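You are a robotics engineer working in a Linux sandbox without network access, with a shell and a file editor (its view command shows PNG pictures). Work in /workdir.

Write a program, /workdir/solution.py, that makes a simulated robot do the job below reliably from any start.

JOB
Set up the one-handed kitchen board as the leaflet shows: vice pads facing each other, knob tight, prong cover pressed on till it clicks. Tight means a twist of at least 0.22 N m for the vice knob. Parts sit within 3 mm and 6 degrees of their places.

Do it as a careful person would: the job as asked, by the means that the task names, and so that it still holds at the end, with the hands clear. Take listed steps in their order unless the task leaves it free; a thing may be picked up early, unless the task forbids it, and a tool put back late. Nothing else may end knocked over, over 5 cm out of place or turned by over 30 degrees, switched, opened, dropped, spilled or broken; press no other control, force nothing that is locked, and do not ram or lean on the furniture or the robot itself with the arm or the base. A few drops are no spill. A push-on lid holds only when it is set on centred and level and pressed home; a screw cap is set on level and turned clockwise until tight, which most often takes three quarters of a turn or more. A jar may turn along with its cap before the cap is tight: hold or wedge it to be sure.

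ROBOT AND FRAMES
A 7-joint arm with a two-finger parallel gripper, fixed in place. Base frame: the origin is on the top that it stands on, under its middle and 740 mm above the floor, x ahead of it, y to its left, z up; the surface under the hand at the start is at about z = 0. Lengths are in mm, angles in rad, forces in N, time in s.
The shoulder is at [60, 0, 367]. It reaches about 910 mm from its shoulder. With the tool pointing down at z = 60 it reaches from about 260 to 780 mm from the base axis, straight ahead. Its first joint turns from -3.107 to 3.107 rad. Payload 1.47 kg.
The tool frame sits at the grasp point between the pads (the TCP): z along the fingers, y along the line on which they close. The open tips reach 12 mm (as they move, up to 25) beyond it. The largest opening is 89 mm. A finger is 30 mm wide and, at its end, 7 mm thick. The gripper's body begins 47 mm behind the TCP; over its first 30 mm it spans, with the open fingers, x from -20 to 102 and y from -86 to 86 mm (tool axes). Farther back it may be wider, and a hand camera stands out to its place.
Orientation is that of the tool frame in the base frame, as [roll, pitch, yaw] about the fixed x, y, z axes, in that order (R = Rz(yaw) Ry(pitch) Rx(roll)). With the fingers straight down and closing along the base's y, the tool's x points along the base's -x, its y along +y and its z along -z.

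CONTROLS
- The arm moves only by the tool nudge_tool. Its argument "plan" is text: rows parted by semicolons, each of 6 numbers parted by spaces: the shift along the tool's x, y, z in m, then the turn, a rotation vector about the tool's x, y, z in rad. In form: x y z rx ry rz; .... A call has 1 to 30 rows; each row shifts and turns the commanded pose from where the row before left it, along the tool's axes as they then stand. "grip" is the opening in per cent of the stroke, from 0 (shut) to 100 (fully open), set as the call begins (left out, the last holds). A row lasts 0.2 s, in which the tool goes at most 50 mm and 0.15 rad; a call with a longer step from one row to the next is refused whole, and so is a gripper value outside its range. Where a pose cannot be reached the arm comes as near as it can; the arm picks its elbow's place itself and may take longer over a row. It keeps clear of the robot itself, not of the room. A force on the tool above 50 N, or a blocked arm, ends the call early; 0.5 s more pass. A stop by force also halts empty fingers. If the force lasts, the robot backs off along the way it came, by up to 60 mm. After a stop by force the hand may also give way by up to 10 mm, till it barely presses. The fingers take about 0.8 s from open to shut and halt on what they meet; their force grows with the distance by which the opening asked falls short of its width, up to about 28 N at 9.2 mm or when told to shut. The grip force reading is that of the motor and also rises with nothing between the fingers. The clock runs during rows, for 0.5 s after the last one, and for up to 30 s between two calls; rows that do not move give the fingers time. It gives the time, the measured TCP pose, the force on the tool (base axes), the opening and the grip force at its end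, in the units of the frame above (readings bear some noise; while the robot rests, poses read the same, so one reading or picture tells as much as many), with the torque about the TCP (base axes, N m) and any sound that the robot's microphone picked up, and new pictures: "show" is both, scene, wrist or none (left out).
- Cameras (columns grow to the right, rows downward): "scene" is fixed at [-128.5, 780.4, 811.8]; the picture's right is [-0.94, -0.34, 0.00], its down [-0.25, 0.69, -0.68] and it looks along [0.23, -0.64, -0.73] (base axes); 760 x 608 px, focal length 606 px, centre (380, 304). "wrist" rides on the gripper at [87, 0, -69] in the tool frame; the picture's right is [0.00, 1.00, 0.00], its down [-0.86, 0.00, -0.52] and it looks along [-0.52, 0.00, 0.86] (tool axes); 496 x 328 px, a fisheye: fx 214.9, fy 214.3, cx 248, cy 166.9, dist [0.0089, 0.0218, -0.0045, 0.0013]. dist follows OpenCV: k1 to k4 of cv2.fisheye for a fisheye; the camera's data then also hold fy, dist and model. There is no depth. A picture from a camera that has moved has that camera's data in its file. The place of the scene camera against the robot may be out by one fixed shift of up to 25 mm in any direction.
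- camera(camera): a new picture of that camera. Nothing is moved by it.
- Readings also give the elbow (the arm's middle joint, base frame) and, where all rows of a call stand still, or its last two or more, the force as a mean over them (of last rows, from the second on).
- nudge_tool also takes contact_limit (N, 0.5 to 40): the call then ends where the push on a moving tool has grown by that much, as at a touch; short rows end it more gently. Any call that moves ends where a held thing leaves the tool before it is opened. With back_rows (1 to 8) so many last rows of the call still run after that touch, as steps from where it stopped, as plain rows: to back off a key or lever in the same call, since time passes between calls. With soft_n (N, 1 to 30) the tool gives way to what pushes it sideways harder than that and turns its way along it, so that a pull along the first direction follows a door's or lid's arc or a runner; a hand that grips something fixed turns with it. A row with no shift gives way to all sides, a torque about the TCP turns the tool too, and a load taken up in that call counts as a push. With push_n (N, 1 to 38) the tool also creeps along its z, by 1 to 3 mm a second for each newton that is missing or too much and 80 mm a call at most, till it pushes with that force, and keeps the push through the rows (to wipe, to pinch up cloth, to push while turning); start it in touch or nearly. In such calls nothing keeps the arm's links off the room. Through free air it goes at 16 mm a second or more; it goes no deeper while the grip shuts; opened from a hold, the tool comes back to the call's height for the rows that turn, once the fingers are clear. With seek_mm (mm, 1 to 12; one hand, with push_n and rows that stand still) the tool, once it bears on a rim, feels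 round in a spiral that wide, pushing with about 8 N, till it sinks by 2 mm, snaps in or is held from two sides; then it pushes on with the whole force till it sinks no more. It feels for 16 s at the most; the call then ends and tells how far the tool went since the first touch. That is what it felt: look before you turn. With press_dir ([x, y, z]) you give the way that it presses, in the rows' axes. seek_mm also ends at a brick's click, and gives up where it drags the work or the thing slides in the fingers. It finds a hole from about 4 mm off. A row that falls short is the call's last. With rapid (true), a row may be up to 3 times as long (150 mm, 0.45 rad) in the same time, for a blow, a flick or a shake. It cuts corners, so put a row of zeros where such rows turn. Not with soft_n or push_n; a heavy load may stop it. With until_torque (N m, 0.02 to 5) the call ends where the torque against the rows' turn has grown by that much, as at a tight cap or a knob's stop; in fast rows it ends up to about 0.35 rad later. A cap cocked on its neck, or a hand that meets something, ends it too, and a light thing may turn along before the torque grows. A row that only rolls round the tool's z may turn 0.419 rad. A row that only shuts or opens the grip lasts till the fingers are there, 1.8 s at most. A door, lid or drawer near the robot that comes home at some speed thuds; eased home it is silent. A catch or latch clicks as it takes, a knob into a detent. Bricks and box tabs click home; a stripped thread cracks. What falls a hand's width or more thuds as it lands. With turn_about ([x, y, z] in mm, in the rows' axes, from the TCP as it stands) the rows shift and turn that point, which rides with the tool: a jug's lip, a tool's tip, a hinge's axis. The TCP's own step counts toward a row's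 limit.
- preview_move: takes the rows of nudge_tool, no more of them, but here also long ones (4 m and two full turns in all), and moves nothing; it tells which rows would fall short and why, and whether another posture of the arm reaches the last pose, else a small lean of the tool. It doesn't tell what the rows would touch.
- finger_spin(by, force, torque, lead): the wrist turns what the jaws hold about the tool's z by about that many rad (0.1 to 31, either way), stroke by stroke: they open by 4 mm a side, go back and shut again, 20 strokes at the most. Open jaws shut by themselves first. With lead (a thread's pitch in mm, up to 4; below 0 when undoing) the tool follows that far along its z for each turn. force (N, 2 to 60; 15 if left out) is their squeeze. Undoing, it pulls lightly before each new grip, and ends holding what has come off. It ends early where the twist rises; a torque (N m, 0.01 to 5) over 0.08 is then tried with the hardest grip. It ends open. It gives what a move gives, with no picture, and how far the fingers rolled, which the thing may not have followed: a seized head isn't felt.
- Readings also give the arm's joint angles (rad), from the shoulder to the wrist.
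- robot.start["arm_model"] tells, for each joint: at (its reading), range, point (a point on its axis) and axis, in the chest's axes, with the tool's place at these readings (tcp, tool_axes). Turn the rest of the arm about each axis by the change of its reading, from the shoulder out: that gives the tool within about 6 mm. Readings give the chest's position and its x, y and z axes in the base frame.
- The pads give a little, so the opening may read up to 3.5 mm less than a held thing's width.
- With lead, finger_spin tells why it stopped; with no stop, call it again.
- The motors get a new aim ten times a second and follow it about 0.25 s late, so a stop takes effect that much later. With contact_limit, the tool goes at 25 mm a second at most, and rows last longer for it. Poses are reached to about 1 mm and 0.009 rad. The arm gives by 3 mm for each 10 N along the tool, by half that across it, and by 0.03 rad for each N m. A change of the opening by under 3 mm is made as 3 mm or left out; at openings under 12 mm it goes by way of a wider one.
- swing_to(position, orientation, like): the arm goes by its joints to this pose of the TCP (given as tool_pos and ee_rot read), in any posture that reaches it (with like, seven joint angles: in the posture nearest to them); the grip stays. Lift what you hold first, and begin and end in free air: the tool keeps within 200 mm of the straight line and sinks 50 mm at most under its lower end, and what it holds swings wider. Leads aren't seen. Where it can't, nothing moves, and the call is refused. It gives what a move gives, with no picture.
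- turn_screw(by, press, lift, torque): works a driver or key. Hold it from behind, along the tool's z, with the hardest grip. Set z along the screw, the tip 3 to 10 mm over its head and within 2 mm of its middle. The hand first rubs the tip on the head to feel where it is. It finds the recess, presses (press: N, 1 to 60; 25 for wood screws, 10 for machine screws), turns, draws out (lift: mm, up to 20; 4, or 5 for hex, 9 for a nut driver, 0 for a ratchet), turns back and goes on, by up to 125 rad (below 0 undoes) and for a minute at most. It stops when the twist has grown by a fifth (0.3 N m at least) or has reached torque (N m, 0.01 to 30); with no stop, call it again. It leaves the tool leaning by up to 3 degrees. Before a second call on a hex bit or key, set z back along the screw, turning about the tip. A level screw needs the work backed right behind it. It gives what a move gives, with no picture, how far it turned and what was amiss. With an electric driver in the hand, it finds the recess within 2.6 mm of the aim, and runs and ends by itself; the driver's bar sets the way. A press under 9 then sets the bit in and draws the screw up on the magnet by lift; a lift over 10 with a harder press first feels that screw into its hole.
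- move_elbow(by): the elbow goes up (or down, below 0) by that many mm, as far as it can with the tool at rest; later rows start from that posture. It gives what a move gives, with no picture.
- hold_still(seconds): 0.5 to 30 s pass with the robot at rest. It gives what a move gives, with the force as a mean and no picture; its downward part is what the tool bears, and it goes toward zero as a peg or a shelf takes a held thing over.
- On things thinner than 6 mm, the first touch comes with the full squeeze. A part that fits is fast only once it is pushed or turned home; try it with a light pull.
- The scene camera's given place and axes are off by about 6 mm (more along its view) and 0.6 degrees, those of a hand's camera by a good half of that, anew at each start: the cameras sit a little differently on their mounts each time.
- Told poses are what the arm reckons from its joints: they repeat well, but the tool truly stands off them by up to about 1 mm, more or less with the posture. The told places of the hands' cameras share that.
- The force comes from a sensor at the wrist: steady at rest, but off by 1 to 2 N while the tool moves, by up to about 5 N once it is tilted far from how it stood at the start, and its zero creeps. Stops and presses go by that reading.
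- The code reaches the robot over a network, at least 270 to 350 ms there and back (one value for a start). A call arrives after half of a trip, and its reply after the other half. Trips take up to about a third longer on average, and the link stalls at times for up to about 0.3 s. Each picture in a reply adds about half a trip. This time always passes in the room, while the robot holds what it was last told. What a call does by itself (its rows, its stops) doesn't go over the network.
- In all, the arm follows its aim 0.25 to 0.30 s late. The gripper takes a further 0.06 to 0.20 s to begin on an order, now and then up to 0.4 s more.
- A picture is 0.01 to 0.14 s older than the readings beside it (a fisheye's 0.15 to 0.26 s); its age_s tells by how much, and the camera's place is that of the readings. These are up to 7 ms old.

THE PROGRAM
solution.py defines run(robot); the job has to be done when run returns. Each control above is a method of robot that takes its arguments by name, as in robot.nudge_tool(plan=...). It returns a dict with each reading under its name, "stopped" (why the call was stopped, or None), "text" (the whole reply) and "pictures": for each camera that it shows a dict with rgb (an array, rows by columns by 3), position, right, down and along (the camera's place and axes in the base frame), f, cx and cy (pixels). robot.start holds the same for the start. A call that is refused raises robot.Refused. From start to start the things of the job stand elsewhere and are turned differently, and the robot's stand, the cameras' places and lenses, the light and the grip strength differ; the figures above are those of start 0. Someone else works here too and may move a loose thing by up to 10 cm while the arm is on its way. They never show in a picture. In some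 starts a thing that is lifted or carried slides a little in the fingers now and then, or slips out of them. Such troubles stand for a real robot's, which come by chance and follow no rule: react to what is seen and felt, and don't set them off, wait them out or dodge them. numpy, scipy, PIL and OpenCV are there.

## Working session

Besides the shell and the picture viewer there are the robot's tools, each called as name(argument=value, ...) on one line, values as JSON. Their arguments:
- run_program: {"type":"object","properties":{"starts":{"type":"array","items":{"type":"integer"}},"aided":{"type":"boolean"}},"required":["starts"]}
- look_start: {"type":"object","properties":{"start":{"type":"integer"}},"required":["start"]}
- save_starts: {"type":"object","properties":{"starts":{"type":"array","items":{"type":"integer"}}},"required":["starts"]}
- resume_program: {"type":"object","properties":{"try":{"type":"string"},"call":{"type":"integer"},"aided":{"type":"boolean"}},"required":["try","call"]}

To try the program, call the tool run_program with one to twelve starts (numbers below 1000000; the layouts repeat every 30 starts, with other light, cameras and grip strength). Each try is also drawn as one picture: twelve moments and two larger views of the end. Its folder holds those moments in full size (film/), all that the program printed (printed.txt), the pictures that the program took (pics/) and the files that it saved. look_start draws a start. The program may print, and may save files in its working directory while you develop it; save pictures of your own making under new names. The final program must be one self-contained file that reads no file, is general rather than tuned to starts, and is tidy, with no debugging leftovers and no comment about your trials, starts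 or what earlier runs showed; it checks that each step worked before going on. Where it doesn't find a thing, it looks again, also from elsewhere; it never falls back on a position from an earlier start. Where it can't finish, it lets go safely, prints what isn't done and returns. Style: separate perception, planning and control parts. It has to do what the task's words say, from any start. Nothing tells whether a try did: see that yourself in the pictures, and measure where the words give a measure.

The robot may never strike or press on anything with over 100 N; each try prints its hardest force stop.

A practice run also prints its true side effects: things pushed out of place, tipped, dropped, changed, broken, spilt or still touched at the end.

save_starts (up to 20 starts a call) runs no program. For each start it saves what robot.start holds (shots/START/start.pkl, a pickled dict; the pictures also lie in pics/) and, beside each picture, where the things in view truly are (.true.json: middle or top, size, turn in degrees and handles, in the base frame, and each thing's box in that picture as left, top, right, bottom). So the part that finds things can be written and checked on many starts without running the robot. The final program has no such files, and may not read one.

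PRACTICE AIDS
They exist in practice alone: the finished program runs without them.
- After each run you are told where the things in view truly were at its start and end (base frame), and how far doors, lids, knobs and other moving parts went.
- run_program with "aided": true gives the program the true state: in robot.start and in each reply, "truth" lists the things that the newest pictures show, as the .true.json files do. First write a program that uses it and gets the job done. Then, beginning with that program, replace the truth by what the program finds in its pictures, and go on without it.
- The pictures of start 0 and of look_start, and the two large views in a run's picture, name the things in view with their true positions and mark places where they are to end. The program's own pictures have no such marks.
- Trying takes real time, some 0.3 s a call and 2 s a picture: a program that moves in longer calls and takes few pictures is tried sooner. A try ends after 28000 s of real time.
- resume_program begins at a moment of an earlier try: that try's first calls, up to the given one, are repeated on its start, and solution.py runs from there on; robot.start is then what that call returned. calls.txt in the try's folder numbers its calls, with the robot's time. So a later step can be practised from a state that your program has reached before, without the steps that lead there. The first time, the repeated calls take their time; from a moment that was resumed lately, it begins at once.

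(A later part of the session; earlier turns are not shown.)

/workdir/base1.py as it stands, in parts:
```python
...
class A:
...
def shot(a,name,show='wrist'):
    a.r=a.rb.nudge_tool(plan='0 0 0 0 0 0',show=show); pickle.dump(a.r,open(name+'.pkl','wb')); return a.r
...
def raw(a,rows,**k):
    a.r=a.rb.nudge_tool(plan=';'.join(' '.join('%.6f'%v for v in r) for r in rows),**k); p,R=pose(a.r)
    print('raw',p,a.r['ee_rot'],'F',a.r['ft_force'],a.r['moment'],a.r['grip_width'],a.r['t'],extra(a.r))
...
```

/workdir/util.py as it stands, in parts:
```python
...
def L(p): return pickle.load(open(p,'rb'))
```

resume_program(try="runs/011_start7", call=213, aided=true)

```text
start 7: the program ran to its end; ended at 277 s after 48 calls; force stops 0; side effects: ob knob is still touched; picture: runs/012_start7/film.png
truly, at the start (base frame, mm): long bread guard middle [136.0, 461.0, 17.0], turned -71.0 degrees; short bread guard middle [50.0, 293.0, 17.0], turned 45.0 degrees; prong holder middle [184.0, 575.0, 23.0], turned 80.0 degrees; fixed vice jaw middle [431.0, 369.0, 10.0], turned -33.0 degrees; sliding vice jaw middle [437.0, -272.0, 17.0], turned -65.0 degrees; jar peg middle [237.0, -395.0, 27.0], turned -103.0 degrees; jar peg middle [324.0, -396.0, 27.0], turned 4.0 degrees; jar peg middle [141.0, -239.0, 27.0], turned -24.0 degrees; prong cover middle [367.0, 459.0, 19.0], turned -82.0 degrees; vice knob middle [302.0, -212.0, 14.0], turned -34.0 degrees; leaflet middle [532.0, 37.0, 133.0], turned -92.0 degrees; parts block middle [265.0, 340.0, 10.0], turned -90.0 degrees; one-handed kitchen board middle [290.0, 40.0, 26.0], turned -90.0 degrees
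truly, at the end (base frame, mm): long bread guard middle [196.0, 125.0, 32.0], turned -90.0 degrees; short bread guard middle [50.0, 293.0, 17.0], turned 45.0 degrees; fixed vice jaw middle [423.0, 432.0, 10.0], turned 0.0 degrees; sliding vice jaw middle [351.0, -4.0, 45.0], turned -90.0 degrees; jar peg middle [237.0, -395.0, 27.0], turned -103.0 degrees; jar peg middle [324.0, -396.0, 27.0], turned 4.0 degrees; jar peg middle [141.0, -239.0, 27.0], turned -24.0 degrees; prong cover middle [345.0, 135.0, 48.0], turned -145.0 degrees; vice knob middle [350.0, 20.0, 61.0], turned 11.0 degrees; one-handed kitchen board middle [290.0, 40.0, 26.0], turned -90.0 degrees; leaflet middle [532.0, 37.0, 133.0], turned -92.0 degrees; parts block middle [215.0, -245.0, 10.0], turned -90.0 degrees; parts block middle [265.0, 340.0, 10.0], turned -90.0 degrees
aw [ 430.3 -258.   200. ] [-3.138, 0.002, -1.131] F [0.1, -0.5, -0.5] [0.09, 0.03, -0.01] 33.8 240.7 []
swing [350.  12. 200.] err [-0.1  0.  -0.2] [0.004 0.002 0.004] F [0.3, -0.3, -0.8] w 33.8 27.5 t 243.1 q [ 0.02 -0.4   0.02  2.84  0.02  0.71  1.59] 
raw [349.8  12.3  96.5] [3.14, 0.002, -1.566] F [0.4, -0.1, -0.8] [0.05, 0.06, -0.01] 33.8 244.5 []
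raw [350.1  12.2  80.4] [-3.141, 0.004, -1.567] F [0.3, -0.6, -0.7] [0.13, 0.03, 0.0] 33.8 245.5 []
-- SJ expect 54.375071441651166
raw [350.1  12.3  55. ] [-3.141, 0.002, -1.567] F [0.2, -0.1, -0.3] [-0.02, 0.03, -0.01] 33.8 252.3 ["stopped in row 24: the force on the tool changed by as much as was asked; the commanded pose now lies on the row's line, as far along as the tool got"]
raw [350.4  12.4  54.4] [-3.14, 0.003, -1.567] F [-1.8, 1.1, 9.4] [-0.28, -0.02, -0.02] 33.8 255.1 []
grip [350.3  12.2  54.4] err [0. 0. 0.] [0. 0. 0.] F [0.4, -0.3, -0.1] w 50.0 0.0 t 256.9 q [ 0.02  0.24  0.01  2.85 -0.01  0.05  1.61] 
raw [349.   12.4 196.8] [-3.138, 0.003, -1.566] F [-0.1, -0.3, -0.1] [0.04, -0.01, -0.01] 50.0 258.5 []
TRUTH [('long bread guard', [196.0, 125.0, 32.0], -90.0, 0, [15.0, 48.0]), ('sliding vice jaw', [351.0, -4.0, 45.0], -90.0, 0, [28.0, 62.0]), ('prong cover', [345.0, 136.0, 48.0], -145.0, 0, [29.0, 66.0]), ('one-handed kitchen board', [290.0, 40.0, 26.0], -90.0, 0, [0.0, 51.0])]
swing [ 302. -212.  200.] err [-0.2  0.  -0.4] [ 0.     0.003 -0.003] F [0.3, -0.2, -0.1] w 50.0 0.0 t 262.6 q [-0.69 -0.28 -0.03  2.74 -0.01  0.69  0.04] 
raw [ 301.9 -211.6   77. ] [3.14, 0.005, -0.745] F [0.2, -0.2, 0.1] [0.04, 0.02, 0.0] 60.1 264.2 []
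raw [ 302.  -211.7   36.8] [3.14, 0.003, -0.745] F [0.6, -0.5, 0.0] [0.08, 0.08, -0.02] 60.1 265.6 []
grip [ 301.8 -211.5   37. ] err [0. 0. 0.] [0. 0. 0.] F [0.4, -0.4, 0.3] w 35.6 27.9 t 267.2 q [-0.7   0.36 -0.01  2.74  0.04  0.05  0.  ] 
raw [ 301.7 -211.4  199.3] [3.14, 0.002, -0.745] F [0.1, -0.4, -0.1] [0.08, 0.01, 0.0] 35.6 270.3 []
swing [350.  20. 200.] err [0.4 0.7 0.3] [ 0.002 -0.     0.   ] F [0.4, -0.5, 0.0] w 35.3 28.1 t 272.1 q [ 0.07 -0.4  -0.    2.84  0.    0.71  0.07] 
raw [349.7  20.2  92.9] [-3.14, 0.0, -0.003] F [-0.1, -0.2, -0.5] [0.05, -0.01, -0.01] 35.3 273.5 []
-- K tip of stud at 88.21863986500216
raw [349.5  19.8  86.1] [-3.14, 0.0, -0.001] F [-0.4, 0.1, -0.3] [0.03, -0.01, 0.0] 35.3 277.3 ["stopped in row 9: the force on the tool changed by as much as was asked; the commanded pose now lies on the row's line, as far along as the tool got"]
```

```bash
cd /workdir; head -22 runs/012_start7/printed.txt | cut -c1-260; tail -1 runs/012_start7/calls.txt; python3 -c "
from util import *
d='runs/012_start7/'
ims=[L(d+f'{k}.pkl')['pictures']['wrist']['rgb'][...,::-1] for k in ('FJ0','SJ0','K0')]
sc=[cv2.resize(L(f'{k}.pkl')['pictures']['scene']['rgb'][y:y+246,x:x+248,::-1],None,fx=2,fy=2,interpolation=cv2.INTER_CUBIC) for k,x,y in ((d+'FJ0',450,200),(d+'SJ0',350,150),(d+'K0',350,150))]
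cv2.imwrite('v/a.png',np.vstack([np.hstack(ims),np.hstack(sc)]))
"
```

```text
-- FJ (array([0.789, 0.698, 0.   , 2.067, 2.654, 0.253, 0.305]), np.float64(7.613441473795362e-08))
-- FJi [ 350.  -123.    50.5] (array([-0.8  ,  0.683,  0.   ,  2.182,  0.669,  1.169, -2.933]), np.float64(1.618730122218173e-07))
jsw [0.856 0.115 0.039 2.254 1.073 0.395 1.258] [-0.013  0.019  0.024  0.027  0.03  -0.111  0.149] [387.206 444.042 268.7  ] 191.8
jsw [0.868 0.033 0.02  2.172 0.536 0.749 1.068] [-0.042  0.     0.041 -0.001  0.002  0.    -0.005] [340.256 434.952 302.535] 193.4
jsw [ 0.879 -0.05   0.     2.089 -0.     1.102  0.879] [-0.071 -0.004  0.066  0.005  0.005 -0.004 -0.008] [349.999 349.999 329.996] 195.0
jsw [ 0.15  -0.309  0.033  2.32   0.003  1.129  0.182] [-0.    -0.002  0.     0.001  0.002 -0.005 -0.004] [434.046  69.008 339.531] 197.6
jsw [-0.507 -0.563  0.     2.546  0.     1.159 -0.507] [ 0.013 -0.004 -0.009  0.004 -0.007 -0.004  0.008] [ 330. -150.  330.] 199.3
jsw [-0.578 -0.359 -0.007  2.48   0.142  1.227 -1.06 ] [-0.01  -0.002  0.009 -0.     0.003 -0.    -0.006] [ 329.482 -142.736  291.496] 201.7
jsw [-0.662 -0.151 -0.004  2.41   0.292  1.299 -1.621] [ 0.013  0.001 -0.013 -0.    -0.001  0.001  0.   ] [ 332.137 -134.286  257.646] 203.3
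jsw [-0.746  0.056 -0.002  2.341  0.441  1.372 -2.182] [ 0.081  0.002 -0.08  -0.001  0.002  0.    -0.003] [ 339.05  -126.807  227.566] 205.0
jsw [-0.83   0.264  0.     2.271  0.591  1.444 -2.743] [ 0.017 -0.    -0.014  0.    -0.001 -0.001 -0.001] [ 350. -123.  200.] 206.6
swing [ 350. -123.  200.] err [ 0.1  0.  -0.3] [ 0.002 -0.003  0.001] F [-0.3, -1.7, -1.2] w 0.0 20.6 t 207.6 q [-0.82  0.27 -0.01  2.27  0.59  1.45 -2.75] 
raw [ 350.4 -123.    83.4] [3.137, -0.965, 1.578] F [-0.4, -2.0, -1.3] [0.34, -0.07, -0.05] 0.0 209.0 []
raw [ 350.3 -123.1   67.6] [3.138, -0.962, 1.576] F [-0.6, -2.0, -1.4] [0.35, -0.08, -0.08] 0.0 210.0 []
-- FJ expect 50.499999999999986
raw [ 349.9 -123.2   54.3] [3.136, -0.962, 1.576] F [0.1, -2.4, -0.8] [0.36, -0.03, 0.0] 0.0 214.8 ["stopped in row 14: the force on the tool changed by as much as was asked; the commanded pose now lies on the row's line, as far along as the tool got"]
raw [ 349.8 -123.1   54.1] [3.138, -0.969, 1.578] F [-2.5, -1.3, 12.2] [0.51, 0.04, 0.0] 0.0 217.6 []
grip [ 349.6 -123.1   53.9] err [0. 0. 0.] [0. 0. 0.] F [0.0, -1.7, -1.5] w 88.6 0.0 t 220.2 q [-0.82  0.68  0.02  2.18  0.65  1.18 -2.93] 
raw [ 349.1 -122.6  196.9] [3.141, -0.956, 1.571] F [0.0, -1.7, -1.3] [0.32, -0.01, -0.01] 88.6 222.0 []
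TRUTH [('long bread guard', [196.0, 125.0, 32.0], -90.0, 0, [15.0, 48.0]), ('prong cover', [345.0, 136.0, 48.0], -145.0, 0, [29.0, 66.0]), ('one-handed kitchen board', [290.0, 40.0, 26.0], -90.0, 0, [0.0, 51.0])]
jsw [-0.783  0.243 -0.002  2.276  0.474  1.294 -2.094] [ 0.055 -0.002 -0.056  0.     0.008  0.005 -0.004] [ 348.896 -149.049  179.229] 225.0
jsw [-0.74   0.215 -0.001  2.278  0.355  1.152 -1.439] [ 0.023  0.003 -0.025 -0.004  0.008  0.003 -0.006] [ 356.422 -179.431  170.714] 226.8
261 277.3 s nudge_tool
```

View /workdir/v/a.png

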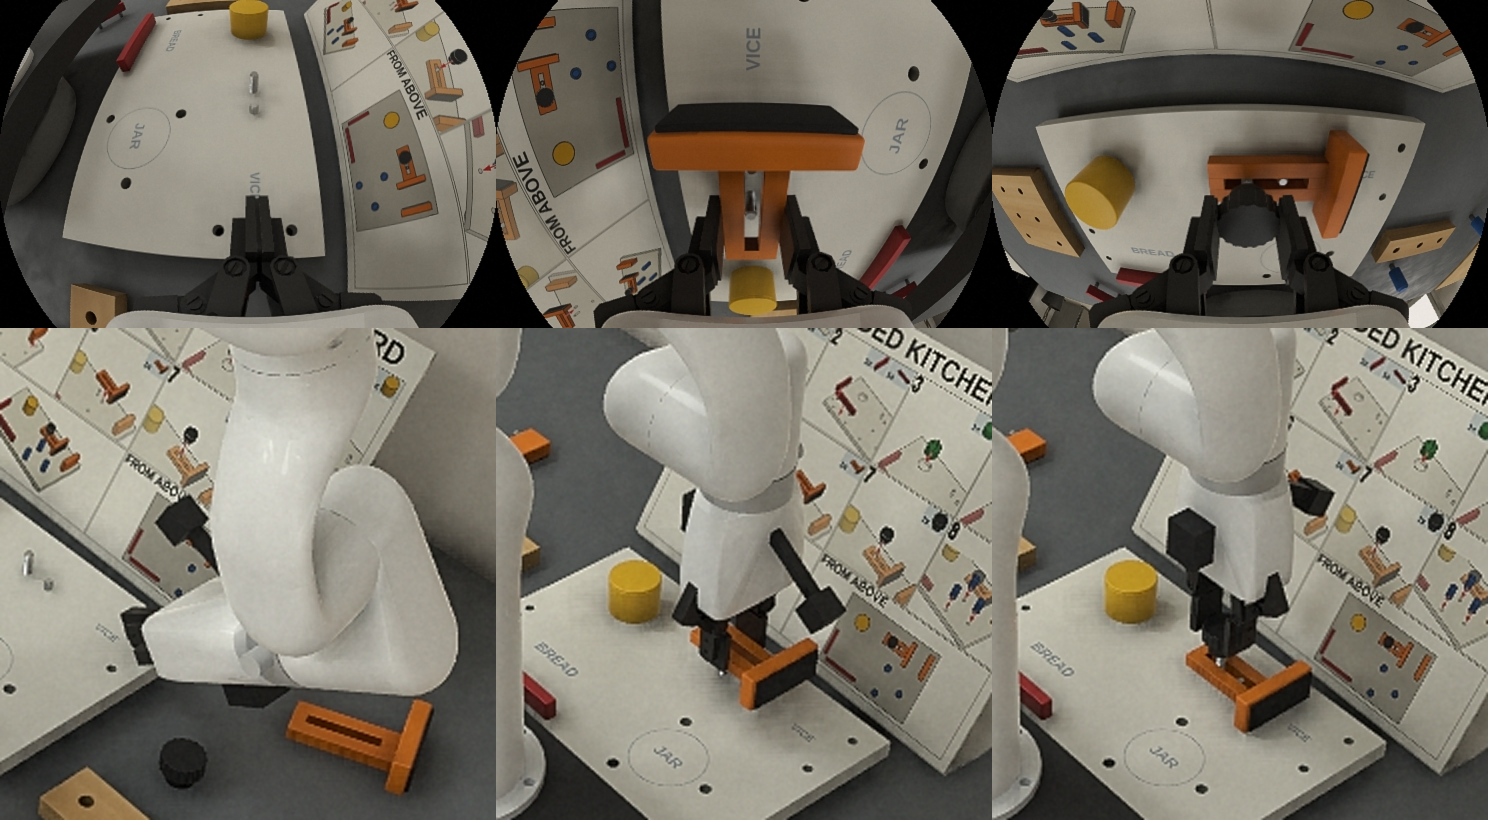

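```bash
cd /workdir; cat base1.py > solution.py; cat >> solution.py <<'E'
def run(robot):
    a=A(robot); pi=np.pi
    def tr(key): print('TRUTH',[(t['name'],t['centre'],t['yaw'],t['tilt'],t['foot_top_z']) for t in shot(a,key+'1','both')['truth'] if t['foot_top_z'][0]>5 or 'board' in t['name']])
    raw(a,[Z]*8,push_n=5); tr('a')
    for i in range(6):
        a.r=robot.finger_spin(by=12,force=15,torque=0.3,lead=1.25); print(a.r['text'].replace('\n',' | ')); tr('b%d'%i)
        if i==0: print(a.r.keys())
E
```

```text
(no output)
```

resume_program(try="runs/012_start7", call=261, aided=true)

```text
start 7: the program ran to its end; ended at 485 s after 14 calls; force stops 0; side effects: none; picture: runs/013_start7/film.png
truly, at the start (base frame, mm): long bread guard middle [136.0, 461.0, 17.0], turned -71.0 degrees; short bread guard middle [50.0, 293.0, 17.0], turned 45.0 degrees; prong holder middle [184.0, 575.0, 23.0], turned 80.0 degrees; fixed vice jaw middle [431.0, 369.0, 10.0], turned -33.0 degrees; sliding vice jaw middle [437.0, -272.0, 17.0], turned -65.0 degrees; jar peg middle [237.0, -395.0, 27.0], turned -103.0 degrees; jar peg middle [324.0, -396.0, 27.0], turned 4.0 degrees; jar peg middle [141.0, -239.0, 27.0], turned -24.0 degrees; prong cover middle [367.0, 459.0, 19.0], turned -82.0 degrees; vice knob middle [302.0, -212.0, 14.0], turned -34.0 degrees; leaflet middle [532.0, 37.0, 133.0], turned -92.0 degrees; parts block middle [265.0, 340.0, 10.0], turned -90.0 degrees; one-handed kitchen board middle [290.0, 40.0, 26.0], turned -90.0 degrees
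truly, at the end (base frame, mm): long bread guard middle [183.0, 136.0, 32.0], turned -96.0 degrees; short bread guard middle [50.0, 293.0, 17.0], turned 45.0 degrees; fixed vice jaw middle [431.0, 371.0, 10.0], turned -32.0 degrees; sliding vice jaw middle [321.0, -8.0, 45.0], turned -98.0 degrees; jar peg middle [237.0, -395.0, 27.0], turned -103.0 degrees; jar peg middle [324.0, -396.0, 27.0], turned 4.0 degrees; jar peg middle [141.0, -239.0, 27.0], turned -24.0 degrees; prong cover middle [333.0, 129.0, 48.0], turned -152.0 degrees; vice knob middle [324.0, 14.0, 53.0], turned -41.0 degrees; one-handed kitchen board middle [267.0, 41.0, 26.0], turned -97.0 degrees; leaflet middle [532.0, 37.0, 133.0], turned -92.0 degrees; parts block middle [215.0, -245.0, 10.0], turned -90.0 degrees; parts block middle [265.0, 340.0, 10.0], turned -90.0 degrees
17.0, 80.6] | ee_rot: [3.128, 0.009, -0.815] | ft_force: [0.6, -0.4, 0.1] | mean force: [0.1, -0.5, 0.19] | moment: [0.05, 0.07, 0.0] | grip_width: 52.6 | gripper_force: 0.0 | joint angles: [0.696, 0.073, -0.564, 2.934, 0.23, 0.168, 0.723] | elbow: [128.2, 21.0, 656.0] | chest position: [0.0, 0.0, 367.0] | chest axes: [[1.0, 0.0, 0.0], [0.0, 1.0, 0.0], [0.0, 0.0, 1.0]] | fingers rolled: 2.164 | strokes: 4 | stopped: the twist at the wrist rose to the torque asked for
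TRUTH [('long bread guard', [184.0, 134.0, 32.0], -95.0, 0, [15.0, 48.0]), ('sliding vice jaw', [325.0, -6.0, 45.0], -96.0, 0, [28.0, 62.0]), ('prong cover', [333.0, 131.0, 48.0], -150.0, 0, [29.0, 66.0]), ('vice knob', [328.0, 16.0, 53.0], -35.0, 0, [40.0, 67.0]), ('one-handed kitchen board', [270.0, 41.0, 26.0], -95.0, 0, [0.0, 51.0])]
t: 470.6 | tool_pos: [325.4, 15.4, 80.5] | ee_rot: [3.122, 0.019, -0.864] | ft_force: [0.5, -0.5, -0.2] | mean force: [-0.08, -0.24, 0.28] | moment: [0.07, 0.06, 0.0] | grip_width: 52.6 | gripper_force: 0.3 | joint angles: [0.682, 0.072, -0.557, 2.93, 0.246, 0.182, 0.747] | elbow: [127.9, 20.0, 656.0] | chest position: [0.0, 0.0, 367.0] | chest axes: [[1.0, 0.0, 0.0], [0.0, 1.0, 0.0], [0.0, 0.0, 1.0]] | fingers rolled: 0.017 | strokes: 2 | stopped: the twist at the wrist rose to the torque asked for
TRUTH [('long bread guard', [184.0, 136.0, 32.0], -96.0, 0, [15.0, 48.0]), ('sliding vice jaw', [322.0, -8.0, 45.0], -98.0, 0, [28.0, 62.0]), ('prong cover', [333.0, 130.0, 48.0], -152.0, 0, [29.0, 66.0]), ('vice knob', [325.0, 14.0, 53.0], -39.0, 0, [40.0, 67.0]), ('one-handed kitchen board', [268.0, 41.0, 26.0], -96.0, 0, [0.0, 51.0])]
t: 483.9 | tool_pos: [324.6, 14.4, 80.6] | ee_rot: [3.129, 0.013, -0.894] | ft_force: [0.2, -0.3, 0.2] | mean force: [0.22, -0.47, 0.3] | moment: [0.06, 0.02, 0.0] | grip_width: 52.6 | gripper_force: 0.1 | joint angles: [0.675, 0.066, -0.553, 2.943, 0.241, 0.164, 0.778] | elbow: [127.0, 18.9, 656.0] | chest position: [0.0, 0.0, 367.0] | chest axes: [[1.0, 0.0, 0.0], [0.0, 1.0, 0.0], [0.0, 0.0, 1.0]] | fingers rolled: 0.017 | strokes: 2 | stopped: the twist at the wrist rose to the torque asked for
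TRUTH [('long bread guard', [183.0, 136.0, 32.0], -96.0, 0, [15.0, 48.0]), ('sliding vice jaw', [321.0, -8.0, 45.0], -98.0, 0, [28.0, 62.0]), ('prong cover', [333.0, 129.0, 48.0], -152.0, 0, [29.0, 66.0]), ('vice knob', [324.0, 14.0, 53.0], -41.0, 0, [40.0, 67.0]), ('one-handed kitchen board', [267.0, 41.0, 26.0], -97.0, 0, [0.0, 51.0])]
```

```bash
cd /workdir; sed "s/| chest position.*\]\]//; s/| elbow: [^|]*//; s/('long bread[^)]*), //; s/('prong cover[^)]*), //" runs/013_start7/printed.txt | cut -c1-600 | head -11
```

```text
raw [350.3  19.9  84.9] [3.14, 0.002, -0.002] F [-1.0, -0.6, 3.4] [0.11, 0.06, 0.0] 35.6 280.6 []
TRUTH [('sliding vice jaw', [350.0, -3.0, 45.0], -90.0, 0, [28.0, 62.0]), ('vice knob', [350.0, 20.0, 61.0], 9.0, 0, [47.0, 75.0]), ('one-handed kitchen board', [290.0, 40.0, 26.0], -90.0, 0, [0.0, 51.0])]
t: 323.9 | tool_pos: [348.5, 18.1, 84.1] | ee_rot: [3.131, -0.004, -2.581] | ft_force: [0.2, -0.3, -0.5] | mean force: [0.57, -0.25, -1.85] | moment: [0.05, 0.01, 0.0] | grip_width: 52.6 | gripper_force: 0.0 | joint angles: [0.846, 0.12, -0.681, 2.861, 0.415, 0.213, 2.342] | fingers rolled: 12.008 | strokes: 5
TRUTH [('sliding vice jaw', [349.0, -4.0, 45.0], -90.0, 0, [28.0, 62.0]), ('vice knob', [349.0, 19.0, 59.0], 42.0, 0, [45.0, 72.0]), ('one-handed kitchen board', [289.0, 39.0, 26.0], -91.0, 0, [0.0, 51.0])]
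dict_keys(['stopped', 'text', 't', 'tool_pos', 'ee_rot', 'ft_force', 'mean force', 'moment', 'grip_width', 'gripper_force', 'joint angles', 'elbow', "joints allow a turn about the tool's z of", 'chest position', 'chest axes', 'truth', 'pictures'])
t: 376.5 | tool_pos: [340.5, 14.7, 83.6] | ee_rot: [3.133, 0.003, -2.018] | ft_force: [0.3, -0.5, -0.2] | mean force: [-1.02, -0.6, 0.68] | moment: [0.09, 0.03, -0.01] | grip_width: 52.6 | gripper_force: 0.0 | joint angles: [0.756, 0.093, -0.618, 2.894, 0.339, 0.187, 1.824] | fingers rolled: 12.008 | strokes: 5
TRUTH [('sliding vice jaw', [339.0, -5.0, 45.0], -92.0, 0, [28.0, 62.0]), ('vice knob', [340.0, 17.0, 56.0], 75.0, 0, [43.0, 70.0]), ('one-handed kitchen board', [281.0, 39.0, 26.0], -92.0, 0, [0.0, 51.0])]
t: 430.8 | tool_pos: [331.3, 18.3, 82.6] | ee_rot: [3.135, 0.01, -1.456] | ft_force: [0.4, -0.4, 0.2] | mean force: [-0.59, -0.59, 0.64] | moment: [0.07, 0.05, 0.0] | grip_width: 52.6 | gripper_force: 0.2 | joint angles: [0.833, 0.079, -0.674, 2.922, 0.351, 0.175, 1.267] | fingers rolled: 12.008 | strokes: 6
TRUTH [('sliding vice jaw', [329.0, -3.0, 45.0], -95.0, 0, [28.0, 62.0]), ('vice knob', [331.0, 19.0, 54.0], 107.0, 0, [40.0, 67.0]), ('one-handed kitchen board', [272.0, 43.0, 26.0], -94.0, 0, [0.0, 51.0])]
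t: 457.0 | tool_pos: [327.3, 17.0, 80.6] | ee_rot: [3.128, 0.009, -0.815] | ft_force: [0.6, -0.4, 0.1] | mean force: [0.1, -0.5, 0.19] | moment: [0.05, 0.07, 0.0] | grip_width: 52.6 | gripper_force: 0.0 | joint angles: [0.696, 0.073, -0.564, 2.934, 0.23, 0.168, 0.723] | fingers rolled: 2.164 | strokes: 4 | stopped: the twist at the wrist rose to the torque asked for
TRUTH [('sliding vice jaw', [325.0, -6.0, 45.0], -96.0, 0, [28.0, 62.0]), ('vice knob', [328.0, 16.0, 53.0], -35.0, 0, [40.0, 67.0]), ('one-handed kitchen board', [270.0, 41.0, 26.0], -95.0, 0, [0.0, 51.0])]
```

```bash
cd /workdir; ls; cat util.py; cat kin0.py; cat base0.py; cat base1.py
```

```text
ba0.py
base0.py
base1.py
cal0.npy
kin0.py
pics
runs
shots
solution.py
start0
tab.py
util.py
v
import numpy as np, cv2, pickle, json
def proj(c,P):
    P=np.asarray(P,float)-c['position']
    x,y,z=P@c['right'],P@c['down'],P@c['along']
    if c.get('model')=='fisheye':
        r=np.hypot(x,y); th=np.arctan2(r,z); k=c['dist']; t2=th*th
        d=th*(1+t2*(k[0]+t2*(k[1]+t2*(k[2]+t2*k[3]))))/np.maximum(r,1e-9)
        return np.stack([c['cx']+c['f']*x*d,c['cy']+c['fy']*y*d],-1)
    return np.stack([c['cx']+c['f']*x/z,c['cy']+c['f']*y/z],-1)
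def rect(c,o,u,v,w,h,s=1.0,interp=cv2.INTER_CUBIC):
    i,j=np.meshgrid(np.arange(int(w*s))/s,np.arange(int(h*s))/s)
    P=np.asarray(o,float)+i[...,None]*np.asarray(u,float)+j[...,None]*np.asarray(v,float)
    m=proj(c,P).astype(np.float32)
    return cv2.remap(c['rgb'],m[...,0],m[...,1],interp)[...,::-1].copy()
def grid(im,s,step,x0,y0,dx=1,dy=1,col=(0,255,255)):
    o=im.copy()
    for k in range(0,int(im.shape[1]/s)+1,step):
        cv2.line(o,(int(k*s),0),(int(k*s),im.shape[0]),col,1)
    for k in range(0,int(im.shape[0]/s)+1,step):
        cv2.line(o,(0,int(k*s)),(im.shape[1],int(k*s)),col,1)
    o=cv2.addWeighted(o,.3,im,.7,0)
    for k in range(0,int(im.shape[1]/s)+1,step): cv2.putText(o,str(x0+dx*k),(int(k*s)+2,12),0,.35,col)
    for k in range(0,int(im.shape[0]/s)+1,step): cv2.putText(o,str(y0+dy*k),(2,int(k*s)+12),0,.35,col)
    return o
def L(p): return pickle.load(open(p,'rb'))
from util import *
from scipy.spatial.transform import Rotation as Rot
def zero(s):
    m=s['arm_model']; P=np.array(m['point'])+s['chest position']; Ax=np.array(m['axis']); q=np.array(m['at'])
    tcp=np.array(m['tcp'])+s['chest position']; T=np.array(m['tool_axes']).T
    for j in range(7):
        R=Rot.from_rotvec(-q[j]*Ax[j]/np.linalg.norm(Ax[j])).as_matrix()
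        P[j+1:]=(P[j+1:]-P[j])@R.T+P[j]; Ax[j+1:]=Ax[j+1:]@R.T; tcp=R@(tcp-P[j])+P[j]; T=R@T
    return P,Ax,tcp,T
if __name__=='__main__':
    np.set_printoptions(suppress=True,precision=3,linewidth=150)
    for i in (0,5):
        P,Ax,tcp,T=zero(L(f'shots/{i}/start.pkl')); print(np.hstack([P,Ax]),tcp,T,sep='\n')
    for i in range(30):
        s=L(f'shots/{i}/start.pkl'); print(i,s['joint angles'],s['chest position'],s['pictures']['wrist']['f'],s['pictures']['wrist']['cx'],s['pictures']['wrist']['cy'],s['pictures']['wrist']['dist'],s['pictures']['wrist']['rgb'].shape,s['pictures']['scene']['rgb'].shape, list(s['pictures'])) if i%4==0 else 0
import numpy as np, pickle, cv2
from scipy.spatial.transform import Rotation as Rot
def pose(r): return np.array(r['tool_pos'],float), Rot.from_euler('xyz',r['ee_rot']).as_matrix()
def down(yaw,pitch=0.0):
    # camera on the side opposite to heading 'yaw'; pitch leans the fingers toward the heading
    return Rot.from_euler('z',yaw).as_matrix()@Rot.from_euler('y',-pitch).as_matrix()@np.diag([-1.,1,-1])
class A:
    def __init__(s,robot): s.rb=robot; s.r=robot.start; s.n=0
    def rows(s,p,R,step=40,rs=0.14):
        p0,R0=pose(s.r); rv=Rot.from_matrix(R0.T@R).as_rotvec()
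        n=int(max(1,np.ceil(np.linalg.norm(p-p0)/step),np.ceil(np.linalg.norm(rv)/rs)))
        out=[];Rc=R0
        for i in range(n):
            d=Rc.T@(p-p0)/n/1000
            out.append(' '.join('%.6f'%v for v in [*d,*(rv/n)])); Rc=Rc@Rot.from_rotvec(rv/n).as_matrix()
        return ';'.join(out)
    def go(s,p,R,step=40,**k):
        p=np.array(p,float)
        s.r=s.rb.nudge_tool(plan=s.rows(p,R,step),**k)
        q,Q=pose(s.r)
        print('go',p.round(1),'err',(q-p).round(1),Rot.from_matrix(Q@R.T).as_rotvec().round(4),s.r['stopped'],s.r['ft_force'],s.r['grip_width'],s.r['t'])
        return s.r
    def pic(s,name,cam='wrist'):
        r=s.rb.camera(camera=cam); pickle.dump(r,open(name+'.pkl','wb')); return r
import numpy as np, pickle, cv2
from scipy.spatial.transform import Rotation as Rot
np.set_printoptions(suppress=True,precision=3,linewidth=170)
def pose(r): return np.array(r['tool_pos'],float), Rot.from_euler('xyz',r['ee_rot']).as_matrix()
def rot(v): return Rot.from_rotvec(v).as_matrix()
def down(yaw,pitch=0.0,roll=0.0):
    return rot([0,0,yaw])@rot([roll,0,0])@rot([0,-pitch,0])@np.diag([-1.,1,-1])
class Kin:
    def __init__(s,start):
        m=start['arm_model']; c=np.array(start['chest position'])
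        s.P=np.array(m['point'])+c; s.A=np.array(m['axis']); s.A/=np.linalg.norm(s.A,axis=1)[:,None]
        s.q0=np.array(m['at']); s.t=np.array(m['tcp'])+c; s.T=Rot.from_matrix(np.array(m['tool_axes']).T).as_matrix(); s.lim=np.array(m['range'])
    def fk(s,q):
        R=np.eye(3);t=np.zeros(3);P=[];A=[]
        for j in range(7):
            P.append(R@s.P[j]+t);A.append(R@s.A[j])
            Q=rot(s.A[j]*(q[j]-s.q0[j])); t=t+R@(s.P[j]-Q@s.P[j]); R=R@Q
        return R@s.t+t,R@s.T,np.array(P),np.array(A)
    def ik(s,p,R):
        w=p-R[:,2]*247; az=np.arctan2(w[1],w[0]-60)
        q=np.array([az,0.3,0,2.0,0,0.84,0.])
        _,Q,_,_=s.fk(q); x=Q.T@R[:,0]; q[6]=np.arctan2(x[1],x[0])
        for it in range(100):
            t,Q,P,A=s.fk(q); e=np.r_[(p-t)/300,Rot.from_matrix(R@Q.T).as_rotvec()]
            if np.linalg.norm(e)<1e-4: break
            J=np.vstack([np.cross(A,t-P).T/300,A.T]); J[:,2]=0
            d=J.T@np.linalg.solve(J@J.T+1e-4*np.eye(6),e); q+=d*min(1,.3/abs(d).max())
        q[6]=(q[6]+np.pi)%(2*np.pi)-np.pi
        return q,np.linalg.norm(e)
class A:
    def __init__(s,robot): s.rb=robot; s.r=robot.start; s.n=0; s.k=Kin(robot.start) if 'arm_model' in robot.start else Kin(pickle.load(open('/workdir/shots/0/start.pkl','rb')))
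    def rows(s,p,R,step=40,rs=0.14):
        p0,R0=pose(s.r); rv=Rot.from_matrix(R0.T@R).as_rotvec()
        n=int(max(1,np.ceil(np.linalg.norm(p-p0)/step),np.ceil(np.linalg.norm(rv)/rs)))
        out=[];Rc=R0
        for i in range(n):
            d=Rc.T@(p-p0)/n/1000
            out.append(' '.join('%.6f'%v for v in [*d,*(rv/n)])); Rc=Rc@Rot.from_rotvec(rv/n).as_matrix()
        return ';'.join(out)
    def log(s,n,p,R):
        q,Q=pose(s.r)
        ex=[l for l in s.r['text'].split('\n') if l.split(':')[0] not in ('t','tool_pos','ee_rot','ft_force','moment','grip_width','gripper_force','joint angles','elbow','chest position','chest axes','mean force') and not l.startswith('joints allow')]
        print(n,p.round(1),'err',(q-p).round(1),Rot.from_matrix(Q@R.T).as_rotvec().round(3),'F',s.r['ft_force'],'w',s.r['grip_width'],s.r['gripper_force'],'t',s.r['t'],'q',np.round(s.r['joint angles'],2),ex or '')
    def go(s,p,R=None,step=40,**k):
        p=np.array(p,float)
        if R is None: R=s.R
        s.R=R
        s.r=s.rb.nudge_tool(plan=s.rows(p,R,step),**k); s.log('go',p,R)
        return s.r
    def swing(s,p,R):
        p=np.array(p,float); q,e=s.k.ik(p,R); s.R=R
        s.r=s.rb.swing_to(position=list(p),orientation=list(Rot.from_matrix(R).as_euler('xyz')),like=list(q)); s.log('swing',p,R)
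    def grip(s,g,**k):
        s.r=s.rb.nudge_tool(plan='0 0 0 0 0 0',grip=g,**k); s.log('grip',*pose(s.r))
    def pv(s,p,R):
        p0,R0=pose(s.r); rv=Rot.from_matrix(R0.T@R).as_rotvec()
        r=s.rb.preview_move(plan=' '.join('%.6f'%v for v in [*(R0.T@(np.array(p)-p0)/1000),*rv]))
        return r['text']
    def pic(s,name,cam='wrist'):
        r=s.rb.camera(camera=cam); pickle.dump(r,open(name+'.pkl','wb')); return r
def wrap(a): return (a+np.pi)%(2*np.pi)-np.pi
def best(p,yaw,n=2):
    az=np.arctan2(p[1],p[0]-60)
    return min((yaw+k*2*np.pi/n for k in range(n)),key=lambda h:abs(wrap(h-az-np.pi)))
def tip(w): return 12+np.sqrt(55**2-(w/2-9)**2)-42.04
def truth(r,n): return [t for t in r['truth'] if n in t['name']]
def shot(a,name,show='wrist'):
    a.r=a.rb.nudge_tool(plan='0 0 0 0 0 0',show=show); pickle.dump(a.r,open(name+'.pkl','wb')); return a.r
def extra(r): return [l[:170] for l in r['text'].split('\n') if l.split(':')[0] not in ('t','tool_pos','ee_rot','ft_force','moment','grip_width','gripper_force','joint angles','elbow','chest position','chest axes','mean force') and not l.startswith('joints allow')]
def raw(a,rows,**k):
    a.r=a.rb.nudge_tool(plan=';'.join(' '.join('%.6f'%v for v in r) for r in rows),**k); p,R=pose(a.r)
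    print('raw',p,a.r['ee_rot'],'F',a.r['ft_force'],a.r['moment'],a.r['grip_width'],a.r['t'],extra(a.r))
Z=[0]*6
def goc(a,p,R=None,step=40,**k):
    # rows from the commanded pose
    p=np.array(p,float); R=a.R if R is None else R
    p0,R0=a.cmd; rv=Rot.from_matrix(R0.T@R).as_rotvec()
    n=int(max(1,np.ceil(np.linalg.norm(p-p0)/step),np.ceil(np.linalg.norm(rv)/.14))); out=[];Rc=R0
    for i in range(n):
        out.append([*(Rc.T@(p-p0)/n/1000),*(rv/n)]); Rc=Rc@rot(rv/n)
    raw(a,out,**k); a.cmd=(p,R); a.R=R
    if 'stopped in' in a.r['text'] or 'out of reach' in a.r['text']: a.cmd=(pose(a.r)[0],R)
def sw(a,p,R): a.swing(p,R); a.cmd=(np.array(p,float),R)
```

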